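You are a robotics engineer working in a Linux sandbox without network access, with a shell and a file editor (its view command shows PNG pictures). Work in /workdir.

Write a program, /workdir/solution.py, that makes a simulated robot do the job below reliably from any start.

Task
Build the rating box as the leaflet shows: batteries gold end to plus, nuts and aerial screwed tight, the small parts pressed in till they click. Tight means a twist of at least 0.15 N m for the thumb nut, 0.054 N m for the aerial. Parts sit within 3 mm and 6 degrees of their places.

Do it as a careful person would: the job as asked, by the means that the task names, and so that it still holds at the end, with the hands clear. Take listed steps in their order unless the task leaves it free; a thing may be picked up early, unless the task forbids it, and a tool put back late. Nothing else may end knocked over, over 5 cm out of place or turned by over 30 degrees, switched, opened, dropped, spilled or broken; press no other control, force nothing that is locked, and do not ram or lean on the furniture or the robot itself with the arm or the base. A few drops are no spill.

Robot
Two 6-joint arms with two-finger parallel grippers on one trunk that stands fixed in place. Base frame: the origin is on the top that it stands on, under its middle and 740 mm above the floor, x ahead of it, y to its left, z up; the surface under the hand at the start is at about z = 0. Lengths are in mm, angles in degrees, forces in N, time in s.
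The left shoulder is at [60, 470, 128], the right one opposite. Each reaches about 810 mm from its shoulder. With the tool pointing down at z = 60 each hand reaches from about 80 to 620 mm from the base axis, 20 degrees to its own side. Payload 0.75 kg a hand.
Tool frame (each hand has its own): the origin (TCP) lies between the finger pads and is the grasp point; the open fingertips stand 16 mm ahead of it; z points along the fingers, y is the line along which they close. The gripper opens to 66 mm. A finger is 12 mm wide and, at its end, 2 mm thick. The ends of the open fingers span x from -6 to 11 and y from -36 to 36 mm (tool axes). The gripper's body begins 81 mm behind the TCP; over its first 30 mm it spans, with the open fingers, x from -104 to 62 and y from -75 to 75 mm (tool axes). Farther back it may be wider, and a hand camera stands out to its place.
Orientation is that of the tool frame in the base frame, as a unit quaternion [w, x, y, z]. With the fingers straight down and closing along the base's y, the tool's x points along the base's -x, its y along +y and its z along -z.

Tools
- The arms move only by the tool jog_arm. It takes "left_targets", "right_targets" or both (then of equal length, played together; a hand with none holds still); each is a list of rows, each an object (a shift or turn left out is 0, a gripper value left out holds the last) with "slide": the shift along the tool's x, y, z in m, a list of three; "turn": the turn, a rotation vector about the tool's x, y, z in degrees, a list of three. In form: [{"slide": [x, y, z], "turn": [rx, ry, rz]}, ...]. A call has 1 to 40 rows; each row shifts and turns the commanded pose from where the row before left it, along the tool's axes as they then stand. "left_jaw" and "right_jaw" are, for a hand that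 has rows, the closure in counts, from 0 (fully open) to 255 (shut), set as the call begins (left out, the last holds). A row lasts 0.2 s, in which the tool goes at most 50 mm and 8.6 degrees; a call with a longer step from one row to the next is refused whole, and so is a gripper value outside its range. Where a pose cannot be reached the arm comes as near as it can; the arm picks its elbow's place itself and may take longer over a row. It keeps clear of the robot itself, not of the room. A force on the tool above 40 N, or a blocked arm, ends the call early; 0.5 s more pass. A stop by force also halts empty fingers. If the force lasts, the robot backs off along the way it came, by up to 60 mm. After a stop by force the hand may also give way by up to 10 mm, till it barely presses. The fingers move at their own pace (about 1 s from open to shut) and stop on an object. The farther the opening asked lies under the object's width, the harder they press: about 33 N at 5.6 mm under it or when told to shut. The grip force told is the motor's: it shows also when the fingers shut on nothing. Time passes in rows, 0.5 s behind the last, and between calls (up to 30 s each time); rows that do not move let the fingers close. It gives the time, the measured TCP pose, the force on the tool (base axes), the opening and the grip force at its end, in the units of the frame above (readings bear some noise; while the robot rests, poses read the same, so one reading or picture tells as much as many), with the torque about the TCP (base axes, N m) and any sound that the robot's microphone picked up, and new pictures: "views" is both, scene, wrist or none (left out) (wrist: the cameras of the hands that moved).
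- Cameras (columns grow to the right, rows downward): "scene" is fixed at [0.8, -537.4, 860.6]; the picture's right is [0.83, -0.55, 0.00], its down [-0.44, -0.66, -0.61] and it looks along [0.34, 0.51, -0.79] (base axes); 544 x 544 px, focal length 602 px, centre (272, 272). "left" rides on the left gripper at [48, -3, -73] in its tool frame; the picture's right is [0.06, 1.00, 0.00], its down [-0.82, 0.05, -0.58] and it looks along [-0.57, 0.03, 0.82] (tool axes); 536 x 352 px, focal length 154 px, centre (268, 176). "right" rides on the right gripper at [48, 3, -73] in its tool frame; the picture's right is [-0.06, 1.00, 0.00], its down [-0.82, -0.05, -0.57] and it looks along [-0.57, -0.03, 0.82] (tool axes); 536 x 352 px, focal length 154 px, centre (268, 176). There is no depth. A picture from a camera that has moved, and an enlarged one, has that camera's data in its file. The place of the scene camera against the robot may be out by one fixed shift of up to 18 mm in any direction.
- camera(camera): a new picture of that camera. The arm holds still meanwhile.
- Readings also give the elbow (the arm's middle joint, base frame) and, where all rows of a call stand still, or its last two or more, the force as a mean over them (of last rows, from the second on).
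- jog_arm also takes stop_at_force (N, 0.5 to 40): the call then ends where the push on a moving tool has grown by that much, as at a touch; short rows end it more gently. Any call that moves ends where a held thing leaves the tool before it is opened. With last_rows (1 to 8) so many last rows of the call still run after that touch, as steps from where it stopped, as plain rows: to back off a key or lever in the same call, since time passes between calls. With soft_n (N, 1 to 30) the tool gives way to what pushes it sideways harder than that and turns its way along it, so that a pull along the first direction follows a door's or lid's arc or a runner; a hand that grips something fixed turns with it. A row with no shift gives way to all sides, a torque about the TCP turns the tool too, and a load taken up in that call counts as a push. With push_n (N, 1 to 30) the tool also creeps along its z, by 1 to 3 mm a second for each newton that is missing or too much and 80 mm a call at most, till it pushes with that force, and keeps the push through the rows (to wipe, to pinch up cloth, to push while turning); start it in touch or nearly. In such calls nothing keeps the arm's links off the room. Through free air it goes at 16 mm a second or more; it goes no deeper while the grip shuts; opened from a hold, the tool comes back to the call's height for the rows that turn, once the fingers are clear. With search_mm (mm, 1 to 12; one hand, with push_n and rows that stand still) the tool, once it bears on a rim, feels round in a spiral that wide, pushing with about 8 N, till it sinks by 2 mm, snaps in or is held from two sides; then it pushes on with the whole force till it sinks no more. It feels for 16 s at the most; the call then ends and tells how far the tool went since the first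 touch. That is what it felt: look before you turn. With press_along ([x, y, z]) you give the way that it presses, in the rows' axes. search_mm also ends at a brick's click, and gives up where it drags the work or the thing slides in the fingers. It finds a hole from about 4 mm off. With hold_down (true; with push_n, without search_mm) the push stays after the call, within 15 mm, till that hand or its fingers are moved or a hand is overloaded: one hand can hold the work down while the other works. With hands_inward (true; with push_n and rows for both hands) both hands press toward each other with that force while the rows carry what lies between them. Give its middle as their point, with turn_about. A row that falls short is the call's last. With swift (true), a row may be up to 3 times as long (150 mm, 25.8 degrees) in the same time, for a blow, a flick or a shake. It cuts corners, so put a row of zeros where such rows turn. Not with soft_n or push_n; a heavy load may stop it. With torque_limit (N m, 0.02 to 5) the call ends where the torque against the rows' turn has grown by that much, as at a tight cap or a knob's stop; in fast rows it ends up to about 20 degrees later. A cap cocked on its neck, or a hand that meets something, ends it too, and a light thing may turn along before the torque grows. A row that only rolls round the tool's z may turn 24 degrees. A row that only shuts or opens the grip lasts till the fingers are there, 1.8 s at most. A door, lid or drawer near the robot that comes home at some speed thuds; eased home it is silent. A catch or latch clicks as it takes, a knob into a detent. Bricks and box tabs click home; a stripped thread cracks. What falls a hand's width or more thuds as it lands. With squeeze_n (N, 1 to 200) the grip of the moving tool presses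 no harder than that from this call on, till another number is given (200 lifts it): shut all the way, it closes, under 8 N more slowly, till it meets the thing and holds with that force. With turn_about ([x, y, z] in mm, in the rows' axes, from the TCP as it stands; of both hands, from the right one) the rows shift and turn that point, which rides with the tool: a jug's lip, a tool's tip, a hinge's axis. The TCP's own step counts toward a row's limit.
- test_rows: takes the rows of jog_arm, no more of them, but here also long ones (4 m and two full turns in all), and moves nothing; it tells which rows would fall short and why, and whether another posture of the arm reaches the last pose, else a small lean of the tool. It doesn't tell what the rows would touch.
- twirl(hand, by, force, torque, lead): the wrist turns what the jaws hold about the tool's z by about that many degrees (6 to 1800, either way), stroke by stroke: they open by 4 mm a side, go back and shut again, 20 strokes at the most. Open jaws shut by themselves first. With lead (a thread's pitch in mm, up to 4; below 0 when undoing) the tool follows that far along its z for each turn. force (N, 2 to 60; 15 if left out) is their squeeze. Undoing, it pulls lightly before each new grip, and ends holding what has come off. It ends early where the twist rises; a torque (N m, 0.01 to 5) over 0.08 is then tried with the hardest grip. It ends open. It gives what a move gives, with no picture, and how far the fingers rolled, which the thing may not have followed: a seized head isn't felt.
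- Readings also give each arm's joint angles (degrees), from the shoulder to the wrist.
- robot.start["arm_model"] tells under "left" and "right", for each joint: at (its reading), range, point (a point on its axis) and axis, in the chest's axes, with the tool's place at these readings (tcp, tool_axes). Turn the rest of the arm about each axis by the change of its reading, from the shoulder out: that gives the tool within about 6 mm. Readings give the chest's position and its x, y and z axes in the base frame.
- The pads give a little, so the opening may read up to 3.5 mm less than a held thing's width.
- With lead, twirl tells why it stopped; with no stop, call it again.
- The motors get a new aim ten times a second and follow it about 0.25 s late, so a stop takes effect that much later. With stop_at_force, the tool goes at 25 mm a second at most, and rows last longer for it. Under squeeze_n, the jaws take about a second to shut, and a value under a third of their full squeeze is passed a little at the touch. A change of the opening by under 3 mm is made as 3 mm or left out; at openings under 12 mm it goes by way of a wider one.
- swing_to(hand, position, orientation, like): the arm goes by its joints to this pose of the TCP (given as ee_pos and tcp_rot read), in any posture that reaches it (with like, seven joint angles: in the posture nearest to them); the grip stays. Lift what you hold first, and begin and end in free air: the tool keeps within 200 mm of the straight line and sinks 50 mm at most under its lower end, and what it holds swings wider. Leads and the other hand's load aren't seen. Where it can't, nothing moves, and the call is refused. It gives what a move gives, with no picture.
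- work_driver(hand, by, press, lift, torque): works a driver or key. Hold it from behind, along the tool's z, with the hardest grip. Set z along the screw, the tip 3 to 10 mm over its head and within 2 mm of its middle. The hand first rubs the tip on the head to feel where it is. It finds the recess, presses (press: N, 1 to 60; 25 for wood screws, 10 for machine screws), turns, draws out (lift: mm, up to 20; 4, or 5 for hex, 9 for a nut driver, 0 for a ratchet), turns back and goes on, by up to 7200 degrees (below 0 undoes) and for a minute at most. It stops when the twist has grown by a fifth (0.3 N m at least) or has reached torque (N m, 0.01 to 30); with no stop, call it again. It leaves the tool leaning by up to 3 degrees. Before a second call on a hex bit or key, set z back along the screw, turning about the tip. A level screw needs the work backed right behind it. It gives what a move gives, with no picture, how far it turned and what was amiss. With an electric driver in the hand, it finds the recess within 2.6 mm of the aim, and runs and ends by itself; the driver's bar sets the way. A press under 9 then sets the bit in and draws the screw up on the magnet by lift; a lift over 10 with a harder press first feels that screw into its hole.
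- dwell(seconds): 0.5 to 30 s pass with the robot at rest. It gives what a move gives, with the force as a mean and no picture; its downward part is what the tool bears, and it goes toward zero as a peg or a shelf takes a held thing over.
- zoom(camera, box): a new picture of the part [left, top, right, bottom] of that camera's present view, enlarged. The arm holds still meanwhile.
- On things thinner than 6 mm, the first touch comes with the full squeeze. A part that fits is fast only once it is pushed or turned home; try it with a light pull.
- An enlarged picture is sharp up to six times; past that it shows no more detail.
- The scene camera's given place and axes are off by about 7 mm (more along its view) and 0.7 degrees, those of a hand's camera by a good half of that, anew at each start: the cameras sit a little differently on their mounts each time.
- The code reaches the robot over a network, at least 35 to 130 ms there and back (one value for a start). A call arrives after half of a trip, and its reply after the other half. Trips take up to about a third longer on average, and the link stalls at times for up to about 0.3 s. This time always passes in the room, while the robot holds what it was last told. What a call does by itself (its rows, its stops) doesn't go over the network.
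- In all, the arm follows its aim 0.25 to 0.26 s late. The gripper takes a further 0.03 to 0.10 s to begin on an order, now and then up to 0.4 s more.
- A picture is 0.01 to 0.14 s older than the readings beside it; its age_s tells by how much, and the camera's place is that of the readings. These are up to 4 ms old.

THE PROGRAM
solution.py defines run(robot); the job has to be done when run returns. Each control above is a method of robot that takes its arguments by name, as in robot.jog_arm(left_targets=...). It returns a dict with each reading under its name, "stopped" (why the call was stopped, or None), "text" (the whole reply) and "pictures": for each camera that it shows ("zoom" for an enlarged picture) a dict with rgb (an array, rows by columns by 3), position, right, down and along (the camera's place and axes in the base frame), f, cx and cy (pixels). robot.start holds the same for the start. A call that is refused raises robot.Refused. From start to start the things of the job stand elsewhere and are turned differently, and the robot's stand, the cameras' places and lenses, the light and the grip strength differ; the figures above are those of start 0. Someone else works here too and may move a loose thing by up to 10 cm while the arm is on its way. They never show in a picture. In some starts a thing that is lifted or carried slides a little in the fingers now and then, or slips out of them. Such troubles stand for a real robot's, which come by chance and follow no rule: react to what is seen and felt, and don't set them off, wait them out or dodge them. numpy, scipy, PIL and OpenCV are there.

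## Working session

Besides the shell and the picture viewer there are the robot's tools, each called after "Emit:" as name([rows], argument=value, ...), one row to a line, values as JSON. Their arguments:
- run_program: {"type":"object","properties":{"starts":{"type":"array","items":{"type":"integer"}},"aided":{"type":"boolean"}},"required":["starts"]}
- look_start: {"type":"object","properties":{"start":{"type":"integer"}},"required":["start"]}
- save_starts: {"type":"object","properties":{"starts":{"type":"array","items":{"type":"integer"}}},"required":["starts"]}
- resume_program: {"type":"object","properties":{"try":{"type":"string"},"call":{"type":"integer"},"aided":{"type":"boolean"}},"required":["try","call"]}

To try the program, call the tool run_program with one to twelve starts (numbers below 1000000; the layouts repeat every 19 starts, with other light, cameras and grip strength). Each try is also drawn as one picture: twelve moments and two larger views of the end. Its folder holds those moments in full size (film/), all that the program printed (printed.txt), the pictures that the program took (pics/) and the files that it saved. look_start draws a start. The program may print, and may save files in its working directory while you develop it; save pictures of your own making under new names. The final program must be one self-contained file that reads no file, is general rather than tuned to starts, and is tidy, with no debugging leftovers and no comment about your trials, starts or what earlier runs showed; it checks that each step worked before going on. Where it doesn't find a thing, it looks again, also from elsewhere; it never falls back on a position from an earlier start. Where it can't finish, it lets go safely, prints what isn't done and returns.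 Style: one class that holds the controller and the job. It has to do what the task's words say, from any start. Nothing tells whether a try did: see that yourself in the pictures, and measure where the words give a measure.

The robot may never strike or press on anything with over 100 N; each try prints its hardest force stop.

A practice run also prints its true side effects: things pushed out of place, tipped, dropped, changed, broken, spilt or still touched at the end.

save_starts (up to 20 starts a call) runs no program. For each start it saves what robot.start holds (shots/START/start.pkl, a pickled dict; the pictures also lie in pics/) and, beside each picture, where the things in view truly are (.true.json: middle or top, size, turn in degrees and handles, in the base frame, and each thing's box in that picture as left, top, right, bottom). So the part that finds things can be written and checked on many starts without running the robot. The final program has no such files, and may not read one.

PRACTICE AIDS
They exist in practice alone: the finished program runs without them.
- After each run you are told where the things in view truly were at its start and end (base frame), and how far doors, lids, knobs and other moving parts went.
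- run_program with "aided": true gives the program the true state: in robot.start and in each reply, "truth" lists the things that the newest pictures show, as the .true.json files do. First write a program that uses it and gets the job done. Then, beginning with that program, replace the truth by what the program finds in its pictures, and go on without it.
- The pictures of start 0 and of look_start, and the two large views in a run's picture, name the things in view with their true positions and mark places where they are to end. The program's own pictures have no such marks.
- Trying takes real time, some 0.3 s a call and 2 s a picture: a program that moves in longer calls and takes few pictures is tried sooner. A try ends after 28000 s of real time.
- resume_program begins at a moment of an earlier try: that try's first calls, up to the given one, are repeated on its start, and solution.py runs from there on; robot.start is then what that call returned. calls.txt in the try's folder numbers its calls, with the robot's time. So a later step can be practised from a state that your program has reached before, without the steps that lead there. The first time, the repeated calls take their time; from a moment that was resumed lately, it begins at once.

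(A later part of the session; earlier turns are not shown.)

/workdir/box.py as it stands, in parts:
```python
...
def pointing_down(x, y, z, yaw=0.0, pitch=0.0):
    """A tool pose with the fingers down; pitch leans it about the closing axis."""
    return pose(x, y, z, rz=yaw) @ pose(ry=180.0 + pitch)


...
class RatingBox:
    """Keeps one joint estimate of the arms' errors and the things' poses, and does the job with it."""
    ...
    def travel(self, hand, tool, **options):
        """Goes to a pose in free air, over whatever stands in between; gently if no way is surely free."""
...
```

```bash
cd /workdir; cat src/f_survey.py | head -150; grep -n "def calibrate" -A45 src/*.py | head -120
```

```text
    # ------------------------------------------------------------ looking round

    def shoot(self, hand, box=None):
        reply = self.robot.zoom(camera=hand, box=box) if box else self.robot.camera(camera=hand)
        return self.develop(hand, next(iter(reply["pictures"].values())))

    def look_at(self, hand, points, margin=8.0, zoom=3.0):
        """An enlarged picture that holds these points with so many mm round them."""
        arm = self.arms[hand]
        whole = SimpleNamespace(camera=self.where(arm.camera), focus=arm.focus, centre=arm.size / 2)
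        pixels = np.clip(project(whole, np.vstack([points + shift for shift in corners((-margin,) * 3, (margin,) * 3)])), 0, arm.size)
        size = arm.size * np.clip((np.ptp(pixels, axis=0) / arm.size).max(), 1 / zoom, 1)
        corner = np.clip((pixels.min(0) + pixels.max(0) - size) / 2, 0, arm.size - size)
        return self.shoot(hand, np.rint([*corner, *(corner + size)]).astype(int).tolist())

    def calibrate(self, hand):
        """Measures where the hand's camera sits, over a plain part of the table."""
        arm = self.arms[hand]
        for x, y, yaw in ((200, 400, 0), (300, 420, -60), (280, 280, 50)):
            self.travel(hand, pointing_down(x, SIDE[hand] * y, 260, SIDE[hand] * yaw))
            pictures = []
            for opening in (10, FULL_OPENING):
                self.set_jaws(hand, opening, rest=3)
                pictures.append((self.shoot(hand, FINGER_BOX), arm.opening))
            arm.camera.pose = arm.given_mount
            if self.measure_mount(pictures[::-1]):
                arm.red_gain = red_gain(pictures[1][0].rgb[:150, 130:-130])
                return
        raise RuntimeError(f"the {hand} camera does not show the fingers clearly")

    def overview(self, hand, x, y, yaw, pitch):
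        """A picture from high up."""
        self.travel(hand, pointing_down(x, SIDE[hand] * y, 270, SIDE[hand] * yaw, pitch))
        return self.shoot(hand, OVERVIEW_BOX)

    def make_out(self, picture, thing):
        """Looks for a large thing anywhere in a picture. Gives the share of its edges that fit the best guess, or 0."""
        guesses = self.spot(picture, thing, laid_out(thing.kind), self.open_table(picture))[:3]
        before, options = self.snapshot(), [(-1.6, 0.0, None)]
        for score, guess in guesses:
            self.put(thing, None, guess, on_table(thing.kind, 30, 5))
            share = score > 0.7 and self.track(picture, thing) or 0.0
            options.append((-score - share, share, self.snapshot()))
            self.restore(before)
        _, share, best = cheapest(options)
        if best is None:
            thing.pose = None
        else:
            self.restore(best)
        picture.camera = self.where(self.arms[picture.hand].camera)
        return share

    def measure_large(self, picture):
        """Measures the hood and the chassis in a picture from high up. Gives a merit to which clean fits add the most."""
        return sum(((self.make_out if thing.pose is None else self.track)(picture, thing) or 0) ** 4
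                   for thing in (self.hood, self.chassis) if not self.holder(thing))

    def find_large(self, pictures):
        """Finds the hood and the chassis. The first fit sways all others, so the pictures are gone through both ways."""
        before, options = self.snapshot(), [(0.0, None)]
        for order in (1, -1):
            merit = sum(self.measure_large(picture) for picture in self.recalled(pictures[::order]))
            if self.chassis.pose is not None and self.hood.pose is not None:
                options.append((-merit, self.snapshot()))
            self.chassis.pose = self.hood.pose = None
            self.restore(before)
        best = cheapest(options)[1]
        if best is not None:
            self.chassis.pose = self.hood.pose = pose()
            self.restore(best)

    def catch_up(self, picture):
        """Looks for the box near where it was, when it may have been pushed along."""
        before = self.snapshot()
        self.loosen(self.chassis, (45, 45, 0, 0, 0, 10))
        if self.track(picture, self.hood if self.hood.fitted else self.chassis, 0.7):
            self.box_adrift = False
        else:
            self.restore(before)

    def recalled(self, pictures):
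        """Goes through earlier pictures, with the estimate put back to the posture in which each was taken."""
        for picture in pictures:
            arm = self.arms[picture.hand]
            now, arm.q = arm.q, picture.q
            self.rattle(picture.hand, 0)
            picture.camera = self.where(arm.camera)
            yield picture
            arm.q = now
            self.rattle(picture.hand, 0)

    def sightings(self, pictures, wanted, astray, tries):
        """Where the pictures, taken together, show the wanted things: (score, kind, pose), the best first."""
        seen = []
        for picture in self.recalled(pictures):
            picture.levels = self.levels(picture)[:None if astray else 1]
            for kind, thing in {thing.kind: thing for thing in wanted}.items():
                for level, (height, allowed) in enumerate(picture.levels):
                    rests = any_rest(kind) if astray else laid_out(kind)
                    rests = [shifted(resting(kind, rest), z=height) for rest in rests] if level else rests
                    seen += [SimpleNamespace(kind=kind, score=score, pose=placed, centre=middle_of(thing.shape, placed),
                                             level=level, picture=picture)
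                             for score, placed in self.spot(picture, thing, rests, allowed, tries)]
        ranked = []
        for one in seen:
            alike = [other for other in seen if other.kind == one.kind and norm(other.centre - one.centre) < 24
                     and norm(other.pose[2] - one.pose[2]) < 0.1]
            scores = []
            for picture in pictures:
                allowed = picture.levels[one.level][1]
                rows, columns, inside = pixel_at(allowed, project(picture, one.centre + corners((-12, -12, 0), (12, 12, 0))))
                near = [other.score for other in alike if other.picture is picture]
                if near or (inside & allowed[rows, columns]).all():
                    scores.append(max(near, default=0.55))
            doubts = sum(norm(one.centre - decoy) < 20 for thing in wanted for decoy in thing.decoys)
            ranked.append((0.5 * one.score + 0.5 * np.mean(scores) - 0.05 * doubts, one.kind, one.pose))
        return sorted(ranked, key=lambda each: -each[0])

    def taken(self, thing, placed, astray):
        """Whether another thing is in this place already, or it is by the wall."""
        centre = middle_of(thing.shape, placed)[None]
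        if centre[0, 0] > self.wall - LEAFLET_DEPTH / 2:
            return True
        return any(distance_to(other.shape, carry(inverse(self.where(other)), centre))[0]
                   < (16 if not astray else 3 if other.kind in LARGE else 6)
                   for other in self.known() if other is not thing)

    def sort_out(self, pictures, wanted, astray=False):
        """Gives each wanted thing the free place at which the pictures show it best."""
        for score, kind, placed in self.sightings(pictures, wanted, astray, 1):
            thing = next((each for each in wanted if each.kind == kind and each.pose is None), None)
            if thing is not None and score > (0.55 if kind == "hood" else 0.7) and not self.taken(thing, placed, astray):
                self.put(thing, None, placed, on_table(kind, 8, 5))
        for picture in self.recalled(pictures):
            for thing in wanted:
                if thing.pose is not None and not astray:
                    self.track(picture, thing, 0.7)

    def map_table(self, pictures):
        """Notes where the table is not plain, and finds the leaflet by the part of it that it covers."""
        points = grid_points()
        plain, bare, paper = np.zeros((3, *GRID_SIZE), bool)
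        for picture in self.recalled(pictures):
            allowed = self.open_table(picture)
            rough = cv2.morphologyEx(np.log(picture.rgb.mean(2) + 10), cv2.MORPH_GRADIENT, np.ones((5, 5))) > 0.14
            rows, columns, inside = pixel_at(allowed, project(picture, points))
            wood, pale = (inside & (allowed & (picture.colours[COLOURS.index(name)] > 0.3))[rows, columns] for name in ("wood", "pale"))
            plain |= widened((~wood | rough[rows, columns]).astype(np.uint8), 6) == 0
            bare |= wood & ~pale
src/f_survey.py:17:    def calibrate(self, hand):
src/f_survey.py-18-        """Measures where the hand's camera sits, over a plain part of the table."""
src/f_survey.py-19-        arm = self.arms[hand]
src/f_survey.py-20-        for x, y, yaw in ((200, 400, 0), (300, 420, -60), (280, 280, 50)):
src/f_survey.py-21-            self.travel(hand, pointing_down(x, SIDE[hand] * y, 260, SIDE[hand] * yaw))
src/f_survey.py-22-            pictures = []
src/f_survey.py-23-            for opening in (10, FULL_OPENING):
src/f_survey.py-24-                self.set_jaws(hand, opening, rest=3)
src/f_survey.py-25-                pictures.append((self.shoot(hand, FINGER_BOX), arm.opening))
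src/f_survey.py-26-            arm.camera.pose = arm.given_mount
src/f_survey.py-27-            if self.measure_mount(pictures[::-1]):
src/f_survey.py-28-                arm.red_gain = red_gain(pictures[1][0].rgb[:150, 130:-130])
src/f_survey.py-29-                return
src/f_survey.py-30-        raise RuntimeError(f"the {hand} camera does not show the fingers clearly")
src/f_survey.py-31-
src/f_survey.py-32-    def overview(self, hand, x, y, yaw, pitch):
src/f_survey.py-33-        """A picture from high up."""
src/f_survey.py-34-        self.travel(hand, pointing_down(x, SIDE[hand] * y, 270, SIDE[hand] * yaw, pitch))
src/f_survey.py-35-        return self.shoot(hand, OVERVIEW_BOX)
src/f_survey.py-36-
src/f_survey.py-37-    def make_out(self, picture, thing):
src/f_survey.py-38-        """Looks for a large thing anywhere in a picture. Gives the share of its edges that fit the best guess, or 0."""
src/f_survey.py-39-        guesses = self.spot(picture, thing, laid_out(thing.kind), self.open_table(picture))[:3]
src/f_survey.py-40-        before, options = self.snapshot(), [(-1.6, 0.0, None)]
src/f_survey.py-41-        for score, guess in guesses:
src/f_survey.py-42-            self.put(thing, None, guess, on_table(thing.kind, 30, 5))
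src/f_survey.py-43-            share = score > 0.7 and self.track(picture, thing) or 0.0
src/f_survey.py-44-            options.append((-score - share, share, self.snapshot()))
src/f_survey.py-45-            self.restore(before)
src/f_survey.py-46-        _, share, best = cheapest(options)
src/f_survey.py-47-        if best is None:
src/f_survey.py-48-            thing.pose = None
src/f_survey.py-49-        else:
src/f_survey.py-50-            self.restore(best)
src/f_survey.py-51-        picture.camera = self.where(self.arms[picture.hand].camera)
src/f_survey.py-52-        return share
src/f_survey.py-53-
src/f_survey.py-54-    def measure_large(self, picture):
src/f_survey.py-55-        """Measures the hood and the chassis in a picture from high up. Gives a merit to which clean fits add the most."""
src/f_survey.py-56-        return sum(((self.make_out if thing.pose is None else self.track)(picture, thing) or 0) ** 4
src/f_survey.py-57-                   for thing in (self.hood, self.chassis) if not self.holder(thing))
src/f_survey.py-58-
src/f_survey.py-59-    def find_large(self, pictures):
src/f_survey.py-60-        """Finds the hood and the chassis. The first fit sways all others, so the pictures are gone through both ways."""
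src/f_survey.py-61-        before, options = self.snapshot(), [(0.0, None)]
src/f_survey.py-62-        for order in (1, -1):
```

View /workdir/runs/094_start144/film.png

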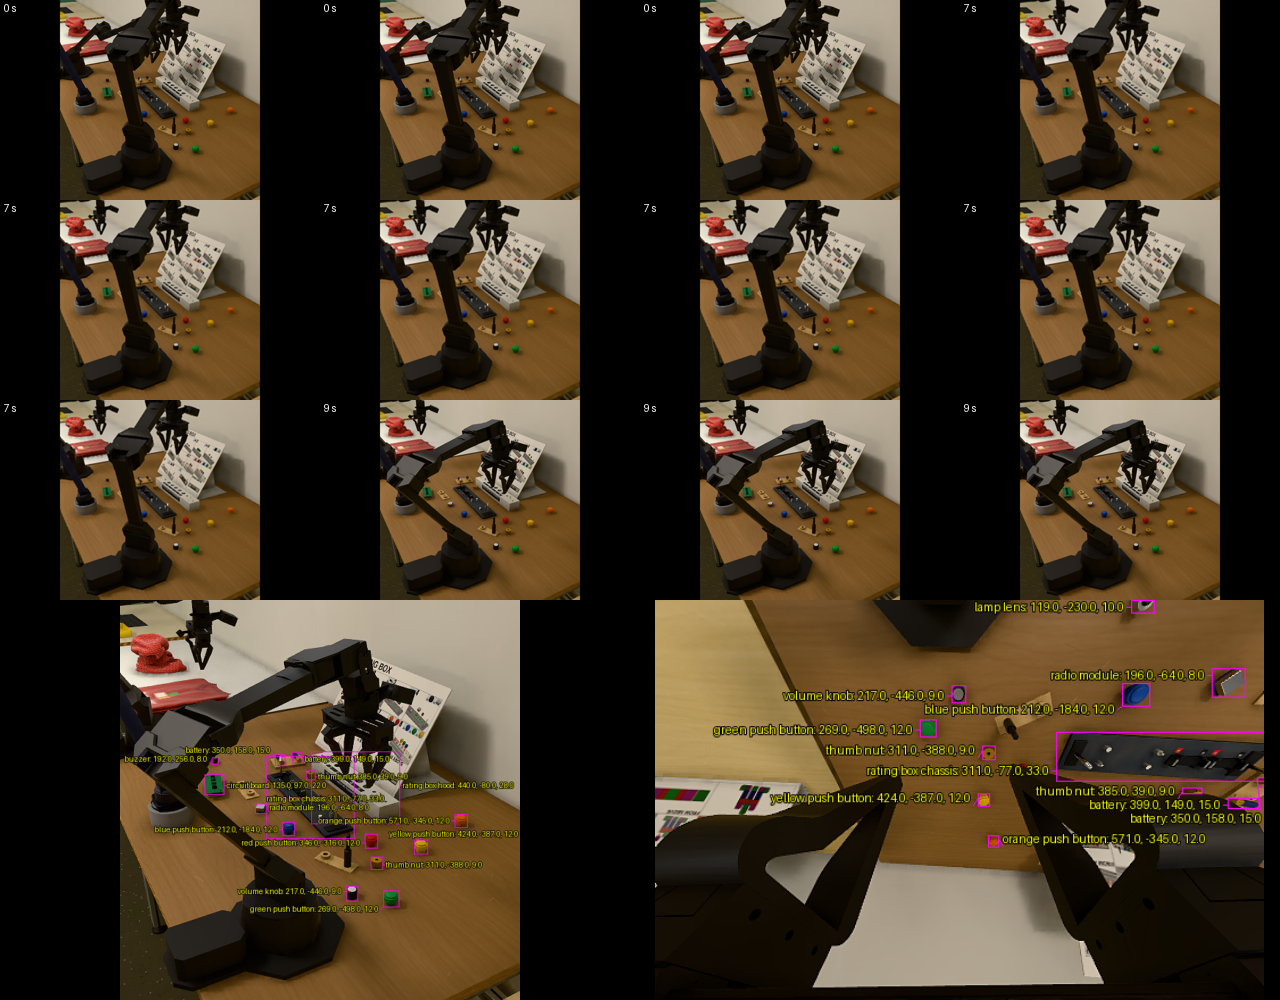

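```bash
cd /workdir; cat dev/devbox.py | head -80; sed -n 150,260p src/f_survey.py; grep -n "def rows_between" -A30 src/*.py; cat > solution.py <<'EOF'
import sys; sys.path[:0]=['/workdir']
import box
class Spy:
    def __init__(s, r): s.r = r
    def __getattr__(s, n):
        v = getattr(s.r, n)
        if n != 'jog_arm': return v
        def f(**k):
            rep = v(**k)
            print('CALL', {a: b for a, b in k.items() if 'targets' not in a})
            for a, b in k.items():
                if 'targets' in a:
                    for row in b: print('   ', a, {x: [round(z, 4) for z in y] for x, y in row.items()})
            print(rep['text'])
            return rep
        return f
def run(robot):
    print(robot.start['text'][:1500])
    job = box.RatingBox(Spy(robot))
    for i in range(2):
        try:
            job.travel('left', box.pointing_down(200, 400, 260, 0))
            break
        except RuntimeError as e:
            print('ERR', e)
EOF
```

```text
"""dev only: logging subclass, checkpoints"""
import sys; sys.path[:0]=['/workdir']
import re, pickle, os, time, traceback
from box import *
from harness import Log
from PIL import Image, ImageDraw
def overlay(b,pic,things=None,text=''):
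    im=(255*(pic.rgb.clip(0,255)/255)**.75).astype(np.uint8)
    im[cv2.morphologyEx(pic.free.astype(np.uint8),cv2.MORPH_GRADIENT,np.ones((2,2)))>0]=(0,200,255)
    eye=pic.camera[:3,3]
    for t in things or b.known():
        W=b.where(t); L=outline(t.shape,carry(inverse(W),eye),max(.3,3*norm(W[:3,3]-eye)/pic.focus)); P=carry(W,L[:,:3])
        if not len(P) or not in_view(pic,P).any(): continue
        r,c,i=pixel_at(pic.free,project(pic,P[~b.blocked(pic,P,t,W)])); im[r[i],c[i]]=(255,0,255)
    im=Image.fromarray(im); ImageDraw.Draw(im).text((3,3),text,fill=(255,255,0)); return im
KIND={'rating box chassis':'chassis','circuit board':'board','rating box hood':'hood','radio module':'radio','thumb nut':'nut','volume knob':'knob','lamp lens':'lens'}
kind_of=lambda n:KIND.get(n,n.split()[0])
class Dev(RatingBox):
    npic=0; keep=False; truth=()
    def __getstate__(s): return {k:v for k,v in s.__dict__.items() if k not in('robot','pic')}
    def log(s,*a):
        with open('log.txt','a') as f: print(s.robot.n,*a,file=f)
    def save(s,name):
        s.calls=s.robot.n; pickle.dump(s,open(name+'.pkl','wb')); s.log('SAVED',name)
    def take_in(s,reply):
        s.reply=reply
        if reply['stopped'] or reply.get('heard') or 'strokes' in reply: s.log('REPLY',reply['stopped'],reply.get('heard'),reply.get('fingers rolled',''))
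        r=super().take_in(reply)
        return r
    def shoot(s,hand,box=None):
        reply = s.robot.zoom(camera=hand, box=box) if box else s.robot.camera(camera=hand)
        s.truth=reply.get('truth',()); s.npic+=1
        s.pic=s.develop(hand, next(iter(reply["pictures"].values()))); s.pic.n=s.npic; s.pic.notes=''
        s.draw(s.pic); return s.pic
    def draw(s,pic): os.makedirs('ov',exist_ok=True); overlay(s,pic,text=f'{pic.n} {pic.hand} {pic.notes}').save(f'ov/{pic.n:03d}.jpg',quality=88)
    def match(s,*a): s.lastmatch=r=super().match(*a); return r
    def track(s,pic,thing,*a,**k):
        before=s.against_camera(pic,thing)[0]; before=inverse(pic.camera)@before; s.lastshare=None
        r=super().track(pic,thing,*a,**k)
        if r is not None:
            after=s.against_camera(pic,thing)[0]; d=twist_of(inverse(pose(*after[:3,3]))@after@inverse(pic.camera@before)@pose(*after[:3,3]))
            s.log(f' pic{pic.n} {thing.kind} {bool(r)} score {s.lastmatch.score:.2f} share {s.lastmatch.share:.2f} moved',d.round(1))
            pic.notes+=f' {thing.kind}:{int(bool(r))}'; s.draw(pic)
            if s.keep and norm((after-pic.camera)[:3,3])<260:
                os.makedirs('tr',exist_ok=True); pickle.dump((SimpleNamespace(rgb=pic.rgb.astype(np.float16),free=pic.free,focus=pic.focus,centre=pic.centre,camera=pic.camera.copy()),after,thing.parent if isinstance(thing.parent,str) else None),open(f'tr/{pic.n:03d}_{thing.kind}.pkl','wb'))
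        return r
    def glide(s,hand,path,**k):
        if 'stop_at_force' in k: s.log('GENTLE',hand,s.where(hand)[:3,3].round(),'->',tool_at(hand,path[-1])[:3,3].round(),[f.name for f in traceback.extract_stack() if 'box.py' in f.filename and 'devbox' not in f.filename][-4:])
        super().glide(hand,path,**k)
    def check_grip(s,pic,th):
        p=th.pose; super().check_grip(pic,th); d=twist_of(th.pose@inverse(p)); m=carry(th.pose,(0,0,HOLDS[th.kind][0]))-carry(p,(0,0,HOLDS[th.kind][0]))
        if norm(m)>2 or norm(d[3:])>3: s.log('SLID',th.kind,m.round(1),d[3:].round(),'pic',pic.n,'tilt',round(math.degrees(math.acos(min(1,abs(s.where(th)[2,2]))))),'true',[t['tilt'] for t in s.truth if kind_of(t['name'])==th.kind])
    def settle(s,hand,tool,*a,**k):
        n=s.robot.n; r=super().settle(hand,tool,*a,**k); W=s.where(hand)
        s.log(' settle',s.robot.n-n,(W-tool)[:3,3].round(1),turn_of(W@inverse(tool)).round(1)); return r
    cur=None
    def truez(s,th):
        T=[t for t in s.truth if kind_of(t['name'])==th.kind and norm(np.subtract(t['centre'],s.where(th)[:3,3])[:2])<30] if th.pose is not None else []
        return [(t['centre'][2],t['tilt']) for t in T]
    def off(s):
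        if not s.cur or len(s.cur)!=3: return ''
        th,base,seat=s.cur
        if th.pose is None or s.root(base).pose is None: return 'lost'
        G=s.where(base)@seat; W=s.where(th); C=s.where(s.chassis)[:3,:3]
        return f'off {(C.T@(W-G)[:3,3]).round(1)} lean {s.offset(th,base,seat)[1]:.1f}'
    def plan(s,thing,*a,**k):
        t=time.time(); m=super().plan(thing,*a,**k); G=m.goal
        s.log(f'PLAN {thing.kind} {m.hand} cost {m.cost:.1f} final {m.final} from',m.start[:3,3].round(),'to',None if G is None else G[:3,3].round(),f'pitch {math.degrees(math.acos(min(1,-(m.start@m.grip)[2,2]))):.0f} {time.time()-t:.0f}s'); s.move=m; return m
    def clasp(s,hand,thing,*a):
        r=super().clasp(hand,thing,*a); s.log(f'CLASP {thing.kind} {r} open {s.arms[hand].opening} pad',carry(thing.pose,(0,0,HOLDS[thing.kind][0])).round(1)); return r
    drops=hdrops=(); span=(0.2,0.6)
    def weigh(s,pictures,th):
        z=th.pose[2,3]; t0=th.pose[2,2]; r=super().weigh(pictures,th); deg=lambda c:round(math.degrees(math.acos(np.clip(c,-1,1))))
        s.log('WEIGH',f'z {z:.0f} tilt {deg(t0)} ->',middle_of(th.shape,th.pose).round(),deg(th.pose[2,2]),round(r,2)); return r
    def travel(s,hand,tool,**k):
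        th=s.arms[hand].load
        if th is None or s.step not in s.drops: return super().travel(hand,tool,**k)
        s.drops=[d for d in s.drops if d!=s.step]; rb=s.robot; key=hand+'_targets'; n=np.random.default_rng(rb.n).integers(2,6)
        class Once:
            def __getattr__(_,a): return getattr(rb,a)
            bare |= wood & ~pale
            paper |= pale
        self.clutter = ~plain
        foot = leaflet_foot(np.where(bare, -1.0, paper))
        if foot is not None:
            self.fixtures.append((SHAPES["leaflet"], foot @ pose(ry=-LEAFLET_LEAN)))
            self.wall = foot[0, 3] + LEAFLET_DEPTH

    def survey(self):
        """Finds all the things on the table."""
        pictures = []
        for views in VIEWS:
            for hand in SIDE:
                pictures += [self.overview(hand, *view) for view in views]
                self.park(hand)
            if self.hood.pose is None:
                self.find_large(pictures)
                if self.hood.pose is None:
                    continue
                self.map_table(pictures)
            else:
                for picture in self.recalled(pictures[-2 * len(views):]):
                    self.measure_large(picture)
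            self.sort_out(pictures, [thing for thing in self.things if thing.pose is None])
            if len(self.known()) == len(self.things):
                break
        if self.hood.pose is None:
            raise RuntimeError("the chassis or the hood is nowhere to be seen")
        for thing in self.known():
            if thing.kind not in ON_HOLDERS:
                self.clutter &= widened(height_map([(thing.shape, thing.pose)]), 24 if thing is self.hood else 16) == 0

    def lose(self, thing, fell=False):
        """Forgets where a thing is, but for the pose at which to begin looking for it."""
        thing.last_pose, thing.fell = self.where(thing), fell
        for arm in self.arms.values():
            if arm.load is thing:
                arm.load = None
        thing.parent = thing.pose = None

    def close_views(self, thing):
        """Pictures of a thing's place from near by and from two sides."""
        centre, size = middle_of(thing.shape, thing.pose), np.ptp(bounds(thing.shape), axis=0).max()
        room, body = self.room(), self.body(FULL_OPENING)
        views = [(hand, pitch, pointing_down(*centre, yaw, pitch) @ pose(x=-12, z=-55 - size / 5))
                 for hand in SIDE for yaw in range(0, 360, 30) for pitch in PITCHES]
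        pictures = []
        for wanted in (0, -32):
            cost, hand, tool = cheapest((self.strain(hand, tool, room, body) + abs(pitch - wanted) / 4, hand, tool)
                                        for hand, pitch, tool in views)
            if math.isfinite(cost):
                self.park(OTHER[hand])
                self.travel(hand, tool, opening=FULL_OPENING)
                pictures.append(self.look_at(hand, np.array([centre, centre * (1, 1, 0)]), 15 + size / 2))
        return pictures

    def weigh(self, pictures, thing):
        """Measures a thing in these pictures. Gives how well they show it then."""
        if not any([self.track(picture, thing, 0.5) for picture in self.recalled(pictures)]) or self.taken(thing, thing.pose, True):
            return 0.0
        merits = []
        for picture in self.recalled(pictures):
            placed, effects = self.against_camera(picture, thing)
            fit = self.match(picture, thing, placed, effects @ self.covariance @ effects.T, 3, 0.3)
            merits.append(0.7 if fit is None else (fit.score + fit.share) / 2)
        return np.mean(merits)

    def examine(self, thing, falls=()):
        """Finds out how a thing lies: flat on the table, or anyhow near these poses or on the box. Gives whether it is there."""
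        centre = middle_of(thing.shape, thing.pose)
        try:
            pictures = self.close_views(thing)
        finally:
            thing.pose = None
        heights, flat, askew = self.room()[0], {}, {}
        for rank, (score, _, placed) in enumerate(self.sightings(pictures, [thing], True, 8)):
            middle = middle_of(thing.shape, placed)
            near = norm((middle - centre)[:2]) < 45 and not self.taken(thing, placed, True)
            if near and heights[cells_of(middle)] == 0 and score > 0.7:
                flat.setdefault(round(10 * placed[2, 2]), placed)
            elif thing is self.hood:  # it may bridge other things, where no level guess fits it well
                askew.setdefault(min(rank, 5), placed)
            elif near and heights[cells_of(middle)] > 0 and score > 0.6:
                askew.setdefault(round(3 * placed[2, 2]), placed)
        before, options = self.snapshot(), [(-0.76 if thing is self.hood else -0.66, None)]
        for placed, deviations, handicap in ([(each, LYING_FLAT, lesser) for each, lesser in zip(flat.values(), (0, 0.03))]
                                             + [(each, LYING_ANYHOW, 0.05) for each in [*askew.values(), *falls]]):
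            self.put(thing, None, placed, deviations)
            options.append((handicap - self.weigh(pictures, thing), self.snapshot()))
            self.restore(before)
        best = cheapest(options)[1]
        if best is None:
            thing.pose = None
            thing.decoys += [centre] * (not falls)
            return False
        self.restore(best)
        return True

    def look_below(self, thing):
        """Looks for a thing right under where it fell from. Gives whether it is there."""
        middle = middle_of(thing.shape, thing.last_pose)
        lowest = resting(thing.kind, thing.last_pose)[2, 3]
        highest = min(thing.last_pose[2, 3], lowest + self.room()[3][cells_of(middle)] + 14)
        falls = [shifted(thing.last_pose, z=height - thing.last_pose[2, 3]) for height in np.arange(max(highest, lowest), lowest - 6, -12)]
        self.put(thing, None, falls[0], LYING_ANYHOW)
        return self.examine(thing, falls)

    def find(self, thing):
        """Looks for a thing all over the table and the box, first where it last was."""
        def distance(choice):
            hand, (x, y, yaw, pitch) = choice
src/a_head.py:180:def rows_between(hand, start, end, pace):
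src/a_head.py-181-    """The rows of jog_arm that lead straight from one set of joint angles to another."""
src/a_head.py-182-    count = 1
src/a_head.py-183-    while True:
src/a_head.py-184-        tools = [tool_at(hand, q) for q in np.linspace(start, end, count + 1)]
src/a_head.py-185-        steps = np.array([twist_of(inverse(one) @ two) for one, two in zip(tools, tools[1:])])
src/a_head.py-186-        excess = max(np.linalg.norm(steps[:, :3], axis=1).max() / pace, np.linalg.norm(steps[:, 3:], axis=1).max() / 8.3)
src/a_head.py-187-        if excess <= 1:
src/a_head.py-188-            return [{"slide": (step[:3] / 1000).tolist(), "turn": step[3:].tolist()} for step in steps]
src/a_head.py-189-        count = math.ceil(count * excess)
src/a_head.py-190-
src/a_head.py-191-
src/a_head.py-192-def jaw_counts(opening):
src/a_head.py-193-    return int(np.clip(255 * (1 - opening / FULL_OPENING), 0, 255))
src/a_head.py-194-
src/a_head.py-195-
src/a_head.py-196-def camera_pose(shot):
src/a_head.py-197-    out = pose(*shot["position"])
src/a_head.py-198-    out[:3, :3] = Rotation.from_matrix(np.array([shot["right"], shot["down"], shot["along"]], float).T).as_matrix()
src/a_head.py-199-    return out
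```

Emit:
run_program(starts=[144,125])

```text
start 144: the program ran to its end; ended at 3 s after 1 calls; force stops 0; side effects: none; picture: runs/095_start144/film.png
truly, at the start (base frame, mm): rating box chassis middle [311.0, -77.0, 33.0], turned -92.0 degrees; circuit board middle [135.0, 97.0, 22.0], turned -105.0 degrees; rating box hood middle [440.0, -80.0, 28.0], turned -90.0 degrees; battery middle [350.0, 158.0, 15.0], turned -100.0 degrees; battery middle [399.0, 149.0, 15.0], turned -100.0 degrees; radio module middle [196.0, -64.0, 8.0], turned -127.0 degrees; buzzer middle [192.0, 256.0, 8.0], turned 149.0 degrees; thumb nut middle [385.0, 39.0, 9.0], turned -64.0 degrees; thumb nut middle [311.0, -388.0, 9.0], turned 63.0 degrees; red push button middle [346.0, -316.0, 12.0], turned -64.0 degrees; orange push button middle [571.0, -345.0, 12.0], turned -116.0 degrees; yellow push button middle [424.0, -387.0, 12.0], turned -123.0 degrees; green push button middle [269.0, -498.0, 12.0], turned 176.0 degrees; blue push button middle [212.0, -184.0, 12.0], turned 95.0 degrees; volume knob middle [217.0, -446.0, 9.0], turned -30.0 degrees; aerial middle [259.0, -361.0, 42.0], turned -153.0 degrees
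truly, at the end (base frame, mm): rating box chassis middle [311.0, -77.0, 33.0], turned -92.0 degrees; circuit board middle [135.0, 97.0, 22.0], turned -105.0 degrees; rating box hood middle [440.0, -80.0, 28.0], turned -90.0 degrees; battery middle [350.0, 158.0, 15.0], turned -100.0 degrees; battery middle [399.0, 149.0, 15.0], turned -100.0 degrees; radio module middle [196.0, -64.0, 8.0], turned -127.0 degrees; buzzer middle [192.0, 256.0, 8.0], turned 149.0 degrees; thumb nut middle [385.0, 39.0, 9.0], turned -64.0 degrees; thumb nut middle [311.0, -388.0, 9.0], turned 63.0 degrees; red push button middle [346.0, -316.0, 12.0], turned -64.0 degrees; orange push button middle [571.0, -345.0, 12.0], turned -116.0 degrees; yellow push button middle [424.0, -387.0, 12.0], turned -123.0 degrees; green push button middle [269.0, -498.0, 12.0], turned 176.0 degrees; blue push button middle [212.0, -184.0, 12.0], turned 95.0 degrees; volume knob middle [217.0, -446.0, 9.0], turned -30.0 degrees; aerial middle [259.0, -361.0, 42.0], turned -153.0 degrees
[-0.013, 0.004, 1.0, 0.019]
left_wrist_force: [0.1, -1.6, -0.7]
left_wrist_torque: [0.04, -0.01, 0.02]
left_opening: 66.0
left_grip_force: 0.0
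left_joint angles: [56.8, 53.3, 0.0, 10.3, 0.1, 119.0, 56.3]
left_elbow: [211.0, 239.1, 259.9]
right_ee_pos: [270.4, -319.3, 344.7]
right_tcp_rot: [-0.007, -0.001, 1.0, -0.004]
right_wrist_force: [0.1, -0.3, -0.6]
right_wrist_torque: [0.02, -0.02, -0.01]
right_opening: 66.0
right_grip_force: 0.0
right_joint angles: [35.5, -14.3, 0.0, 82.6, 0.2, 112.7, 35.4]
right_elbow: [46.0, -480.0, 433.1]
chest position: [-0.0, -0.0, 128.1]
chest axes: [[1.0, -0.0004, 0.0], [0.0004, 1.0, 0.0], [0.0, 0.0, 1.0]]
CALL {}
    left_targets {'slide': [-0.0093, 0.0275, -0.0283], 'turn': [0.1663, -0.07, -0.0356]}
    left_targets {'slide': [-0.0048, 0.0309, -0.0252], 'turn': [0.1581, -0.0834, -0.0355]}
    left_targets {'slide': [-0.0, 0.0335, -0.0216], 'turn': [0.149, -0.0962, -0.0354]}
    left_targets {'slide': [0.0047, 0.0352, -0.0176], 'turn': [0.1391, -0.1084, -0.0352]}
    left_targets {'slide': [0.0093, 0.0361, -0.0131], 'turn': [0.1284, -0.1199, -0.035]}
    left_targets {'slide': [0.0136, 0.0362, -0.0083], 'turn': [0.117, -0.1306, -0.0348]}
    left_targets {'slide': [0.0176, 0.0355, -0.0033], 'turn': [0.1049, -0.1405, -0.0345]}
    left_targets {'slide': [0.021, 0.0341, 0.0019], 'turn': [0.0922, -0.1496, -0.0342]}
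    left_targets {'slide': [0.0238, 0.032, 0.0071], 'turn': [0.0789, -0.1578, -0.0339]}
    left_targets {'slide': [0.0259, 0.0294, 0.0124], 'turn': [0.0651, -0.1652, -0.0336]}
    left_targets {'slide': [0.0272, 0.0264, 0.0175], 'turn': [0.0509, -0.1716, -0.0332]}
    left_targets {'slide': [0.0277, 0.023, 0.0225], 'turn': [0.0362, -0.1771, -0.0329]}
    left_targets {}
time_s: 3.2
left_ee_pos: [200.8, 400.6, 258.8]
left_tcp_rot: [0.003, 0.0, 1.0, -0.002]
left_wrist_force: [0.3, -1.2, 0.7]
left_wrist_torque: [0.03, -0.01, 0.04]
left_opening: 66.0
left_grip_force: 0.1
left_joint angles: [26.2, -38.2, 0.0, 117.1, 0.0, 100.7, 26.1]
left_elbow: [-65.0, 531.0, 400.8]
right_ee_pos: [270.8, -319.0, 344.5]
right_tcp_rot: [-0.006, -0.001, 1.0, -0.003]
right_wrist_force: [0.5, 0.5, 0.1]
right_wrist_torque: [-0.01, 0.01, -0.01]
right_opening: 66.0
right_grip_force: 0.0
right_joint angles: [35.5, -14.3, 0.0, 82.6, 0.2, 112.5, 35.3]
right_elbow: [47.0, -479.9, 432.9]
left joints allow a turn about the tool's z of: [200.0, -150.0]
chest position: [-0.0, -0.0, 128.1]
chest axes: [[1.0, 0.0, 0.0], [0.0, 1.0, 0.0], [0.0, 0.0, 1.0]]

start 125: the program ran to its end; ended at 2 s after 1 calls; force stops 0; side effects: none; picture: runs/095_start125/film.png
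truly, at the start (base frame, mm): rating box chassis middle [312.0, -77.0, 33.0], turned -92.0 degrees; circuit board middle [135.0, 97.0, 22.0], turned -105.0 degrees; rating box hood middle [440.0, -80.0, 28.0], turned -90.0 degrees; battery middle [350.0, 158.0, 15.0], turned -100.0 degrees; battery middle [399.0, 149.0, 15.0], turned -100.0 degrees; radio module middle [196.0, -64.0, 8.0], turned -127.0 degrees; buzzer middle [191.0, 256.0, 8.0], turned 149.0 degrees; thumb nut middle [385.0, 39.0, 9.0], turned -64.0 degrees; thumb nut middle [311.0, -388.0, 9.0], turned 63.0 degrees; red push button middle [346.0, -316.0, 12.0], turned -64.0 degrees; orange push button middle [571.0, -345.0, 12.0], turned -116.0 degrees; yellow push button middle [425.0, -387.0, 12.0], turned -123.0 degrees; green push button middle [269.0, -498.0, 12.0], turned 176.0 degrees; blue push button middle [212.0, -184.0, 12.0], turned 95.0 degrees; volume knob middle [217.0, -446.0, 9.0], turned -30.0 degrees; lamp lens middle [119.0, -230.0, 10.0], turned 79.0 degrees
truly, at the end (base frame, mm): rating box chassis middle [312.0, -77.0, 33.0], turned -92.0 degrees; circuit board middle [135.0, 97.0, 22.0], turned -105.0 degrees; rating box hood middle [440.0, -80.0, 28.0], turned -90.0 degrees; battery middle [350.0, 158.0, 15.0], turned -100.0 degrees; battery middle [399.0, 149.0, 15.0], turned -100.0 degrees; radio module middle [196.0, -64.0, 8.0], turned -127.0 degrees; buzzer middle [191.0, 256.0, 8.0], turned 149.0 degrees; thumb nut middle [385.0, 39.0, 9.0], turned -64.0 degrees; thumb nut middle [311.0, -388.0, 9.0], turned 63.0 degrees; red push button middle [346.0, -316.0, 12.0], turned -64.0 degrees; orange push button middle [571.0, -345.0, 12.0], turned -116.0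 degrees; yellow push button middle [425.0, -387.0, 12.0], turned -123.0 degrees; green push button middle [269.0, -498.0, 12.0], turned 176.0 degrees; blue push button middle [212.0, -184.0, 12.0], turned 95.0 degrees; volume knob middle [217.0, -446.0, 9.0], turned -30.0 degrees; lamp lens middle [119.0, -230.0, 10.0], turned 79.0 degrees
time_s: 0.0
left_ee_pos: [396.2, 468.1, 287.0]
left_tcp_rot: [-0.01, 0.001, 1.0, 0.001]
left_wrist_force: [-0.2, -0.1, -0.5]
left_wrist_torque: [0.04, -0.02, -0.05]
left_opening: 66.1
left_grip_force: 0.0
left_joint angles: [0.4, -2.6, 0.0, 81.8, -0.1, 102.1, 0.2]
left_elbow: [106.2, 470.1, 430.0]
right_ee_pos: [342.3, -370.8, 293.6]
right_tcp_rot: [-0.008, -0.003, 1.0, -0.003]
right_wrist_force: [0.9, 0.2, 0.1]
right_wrist_torque: [-0.03, -0.07, -0.03]
right_opening: 66.1
right_grip_force: 0.1
right_joint angles: [19.3, -9.6, 0.0, 88.2, 0.0, 102.5, 19.0]
right_elbow: [68.1, -467.0, 434.1]
chest position: [-0.0, -0.1, 128.2]
chest axes: [[1.0, 0.0, 0.0], [0.0, 1.0, 0.0], [0.0, 0.0, 1.0]]
CALL {}
    left_targets {'slide': [0.0318, -0.0234, -0.003], 'turn': [0.0245, -0.2041, -0.0287]}
    left_targets {'slide': [0.0334, -0.0185, 0.0002], 'turn': [0.0552, -0.1985, -0.0288]}
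    left_targets {'slide': [0.0341, -0.0136, 0.0033], 'turn': [0.0852, -0.1894, -0.0289]}
    left_targets {'slide': [0.0339, -0.0088, 0.0064], 'turn': [0.114, -0.1768, -0.0291]}
    left_targets {'slide': [0.0329, -0.0043, 0.0095], 'turn': [0.1412, -0.161, -0.0293]}
    left_targets {'slide': [0.0312, -0.0001, 0.0125], 'turn': [0.1666, -0.142, -0.0295]}
    left_targets {}
time_s: 2.0
left_ee_pos: [199.2, 401.1, 261.9]
left_tcp_rot: [0.004, -0.001, 1.0, -0.002]
left_wrist_force: [0.5, -0.1, 1.7]
left_wrist_torque: [0.01, 0.03, -0.03]
left_opening: 66.1
left_grip_force: 0.0
left_joint angles: [26.4, -38.5, 0.0, 116.7, 0.0, 101.3, 26.4]
left_elbow: [-66.1, 532.0, 400.0]
right_ee_pos: [342.3, -371.0, 293.5]
right_tcp_rot: [-0.008, -0.003, 1.0, -0.003]
right_wrist_force: [0.3, -0.5, 1.0]
right_wrist_torque: [0.0, 0.02, 0.02]
right_opening: 66.1
right_grip_force: 0.0
right_joint angles: [19.3, -9.6, 0.0, 88.2, 0.0, 102.5, 19.0]
right_elbow: [68.1, -467.0, 434.1]
left joints allow a turn about the tool's z of: [200.0, -140.0]
chest position: [-0.0, -0.1, 128.2]
chest axes: [[1.0, 0.0, 0.0], [0.0, 1.0, 0.0], [0.0, 0.0, 1.0]]
```

```bash
cd /workdir; cat > solution.py <<'EOF'
import sys; sys.path[:0]=['/workdir']
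import box
def run(robot):
    print(robot.start['text'][:1500])
    print(robot.start['stopped'])
EOF
grep -h "blocked" runs/0[6-9]*/printed.txt runs/0[6-9]*/log.txt 2>/dev/null | cut -c1-170 | sort | uniq -c | sort -rn | head -20; sed -n 1,80p src/d_class.py
```

```text
      1 Giving up: the left arm was stopped: stopped in row 13 (left hand): the arm was blocked; the commanded pose is now the measured one


# ---------------------------------------------------------------- the controller and the job

JOINT_ERROR = (0.4, 0.4, 0.4, 2.5, 2.5, 2.5)
JOINT_PLAY = np.array([0.08, 0.12, 0.12, 0.6, 0.6, 0.4])
JOINT_GIVE = (0.0, 0.08, 0.12, 1.2, 1.2, 0.0)
BASE_ERROR = (4.0, 4.0, 2.5)
MOUNT_ERROR = (3.5, 3.0, 4.5, 0.3, 0.3, 0.3)
JUST_SET = (0.5, 0.5, 2.0, 2.0, 2.0, 1.0)  # how far from its seat a small part may be when it is let go
LYING_LOOSE = (1, 1, 1, 2, 2, 2)  # how far a part that lies loose on the box may be from where it was measured
LYING_FLAT, LYING_ANYHOW = (8, 8, 0.7, 1.5, 1.5, 5), (8, 8, 7, 10, 10, 10)  # how far a stray thing may be from a guess
HIGH_UP = 250.0  # a camera above this height has an overview, and its hand casts little shade
STANDOFF = 42.0  # above a grip, where the hand stops to look
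JAW_SLACK = 12.0
STOPOVER_COST = 4.0
FINGER_BOX = [134, 100, 402, 276]
OVERVIEW_BOX = [148, 0, 388, 158]
VIEWS = (  # x, y to the hand's own side, yaw, pitch; the second round looks behind the tall things
    ((250, 120, 0, 0), (310, 120, 0, -25), (310, 370, 0, -25), (250, 370, 0, 0), (190, 300, 0, 10), (160, 120, 0, 10)),
    ((400, 330, -90, -10), (420, 200, -90, -25), (420, 400, -45, -20), (280, 250, -90, -10), (180, 230, -90, -10), (230, 330, 90, 0)))


class RatingBox:
    """Keeps one joint estimate of the arms' errors and the things' poses, and does the job with it."""

    def __init__(self, robot):
        self.robot = robot
        self.covariance = np.zeros((0, 0))
        self.arms = {hand: self.new_arm(hand) for hand in SIDE}
        self.things = [self.new_thing(kind) for kind in KINDS]
        self.chassis, self.hood, self.board = self.things[:3]
        self.fixtures = [(SHAPES["mast"], pose())] + [(SHAPES["arm base"], pose(*at[:2])) for at in SHOULDER.values()]
        self.clutter, self.wall = np.ones(GRID_SIZE, bool), TABLE_X[1] + LEAFLET_DEPTH / 2
        self.begun, self.rehearsal = [], None
        self.clicked = self.box_adrift = False

    def new_slot(self, deviations):
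        first = len(self.covariance)
        self.covariance = block_diag(self.covariance, np.diag(np.square(deviations)))
        return slice(first, len(self.covariance))

    def new_thing(self, kind):
        return SimpleNamespace(kind=kind, shape=SHAPES[kind], parent=None, pose=None, slot=self.new_slot(np.zeros(6)),
                               last_pose=pose(x=300), fell=False, lay=pose(), decoys=[], attempts=[], cover=[],
                               fitted=False, seen_from=None)

    def new_arm(self, hand):
        start = self.robot.start
        q = read_joints(hand, start)
        mount = inverse(tool_at(hand, q)) @ camera_pose(start["pictures"][hand])
        return SimpleNamespace(
            q=q, aim=q - SAG * weight_torques(hand, q), lead=np.zeros(6), opening=start[hand + "_opening"],
            force=np.zeros(3), torque=np.zeros(3), load=None, errors=np.zeros(21), given_mount=mount, seen_at=q, red_gain=1.0,
            focus=start["pictures"][hand]["f"], size=np.array(start["pictures"][hand]["rgb"].shape[1::-1]),
            slot=self.new_slot(np.concatenate([JOINT_ERROR, JOINT_PLAY, JOINT_GIVE, BASE_ERROR])),
            camera=SimpleNamespace(parent=hand, pose=mount, slot=self.new_slot(MOUNT_ERROR)))

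    # ------------------------------------------------------------ the estimate

    def bend(self, hand, q):
        """How far the joints truly are from these readings."""
        errors = self.arms[hand].errors
        return errors[:6] + errors[6:12] + errors[12:18] * weight_torques(hand, q)

    def locate(self, frame):
        """The true pose of a hand, camera or thing, and how it moves with each estimated error."""
        effects = np.zeros((6, len(self.covariance)))
        if frame is None:
            return np.eye(4), effects
        if isinstance(frame, str):
            arm = self.arms[frame]
            q = arm.q + self.bend(frame, arm.q)
            joints = joint_effects(frame, q)
            effects[:, arm.slot] = np.hstack([joints, joints, joints * weight_torques(frame, arm.q), np.eye(6, 3)])
            return shifted(tool_at(frame, q), *arm.errors[18:]), effects
        parent, effects = self.locate(frame.parent)
        placed = parent @ frame.pose
        effects = levered(effects, placed[:3, 3] - parent[:3, 3])
        effects[:, frame.slot] += np.kron(np.eye(2), parent[:3, :3])
```

Emit:
resume_program(try="094_start144", call=1)

```text
start 144: the program ran to its end; ended at 4 s after 0 calls; force stops 0; side effects: none; picture: runs/096_start144/film.png
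truly, at the start (base frame, mm): rating box chassis middle [311.0, -77.0, 33.0], turned -92.0 degrees; circuit board middle [135.0, 97.0, 22.0], turned -105.0 degrees; rating box hood middle [440.0, -80.0, 28.0], turned -90.0 degrees; battery middle [350.0, 158.0, 15.0], turned -100.0 degrees; battery middle [399.0, 149.0, 15.0], turned -100.0 degrees; radio module middle [196.0, -64.0, 8.0], turned -127.0 degrees; buzzer middle [192.0, 256.0, 8.0], turned 149.0 degrees; thumb nut middle [385.0, 39.0, 9.0], turned -64.0 degrees; thumb nut middle [311.0, -388.0, 9.0], turned 63.0 degrees; red push button middle [346.0, -316.0, 12.0], turned -64.0 degrees; orange push button middle [571.0, -345.0, 12.0], turned -116.0 degrees; yellow push button middle [424.0, -387.0, 12.0], turned -123.0 degrees; green push button middle [269.0, -498.0, 12.0], turned 176.0 degrees; blue push button middle [212.0, -184.0, 12.0], turned 95.0 degrees; volume knob middle [217.0, -446.0, 9.0], turned -30.0 degrees; aerial middle [259.0, -361.0, 42.0], turned -153.0 degrees
truly, at the end (base frame, mm): rating box chassis middle [311.0, -77.0, 33.0], turned -92.0 degrees; circuit board middle [135.0, 97.0, 22.0], turned -105.0 degrees; rating box hood middle [440.0, -80.0, 28.0], turned -90.0 degrees; battery middle [350.0, 158.0, 15.0], turned -100.0 degrees; battery middle [399.0, 149.0, 15.0], turned -100.0 degrees; radio module middle [196.0, -64.0, 8.0], turned -127.0 degrees; buzzer middle [192.0, 256.0, 8.0], turned 149.0 degrees; thumb nut middle [385.0, 39.0, 9.0], turned -64.0 degrees; thumb nut middle [311.0, -388.0, 9.0], turned 63.0 degrees; red push button middle [346.0, -316.0, 12.0], turned -64.0 degrees; orange push button middle [571.0, -345.0, 12.0], turned -116.0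 degrees; yellow push button middle [424.0, -387.0, 12.0], turned -123.0 degrees; green push button middle [269.0, -498.0, 12.0], turned 176.0 degrees; blue push button middle [212.0, -184.0, 12.0], turned 95.0 degrees; volume knob middle [217.0, -446.0, 9.0], turned -30.0 degrees; aerial middle [259.0, -361.0, 42.0], turned -153.0 degrees
time_s: 3.8
left_ee_pos: [387.6, 79.9, 259.6]
left_tcp_rot: [0.008, 0.0, 1.0, -0.01]
left_wrist_force: [-1.5, 1.1, -1.8]
left_wrist_torque: [0.02, -0.01, 0.01]
left_opening: 66.0
left_grip_force: 0.1
left_joint angles: [50.0, 50.4, 0.0, 1.2, 0.1, 126.9, 49.9]
left_elbow: [233.0, 264.0, 272.8]
right_ee_pos: [270.7, -319.1, 344.5]
right_tcp_rot: [-0.006, -0.001, 1.0, -0.003]
right_wrist_force: [0.5, 0.5, 0.1]
right_wrist_torque: [-0.02, 0.01, -0.01]
right_opening: 66.0
right_grip_force: 0.0
right_joint angles: [35.5, -14.3, 0.0, 82.6, 0.2, 112.5, 35.3]
right_elbow: [47.0, -479.9, 432.9]
left joints allow a turn about the tool's z of: [0.0, 0.0]
chest position: [-0.0, -0.0, 128.1]
chest axes: [[1.0, 0.0, 0.0], [0.0, 1.0, 0.0], [0.0, 0.0, 1.0]]
stops so far: 1
stopped in row 13 (left hand): the arm was blocked; the commanded pose is now the measured one
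stopped in row 13 (left hand): the arm was blocked; the commanded pose is now the measured one
```

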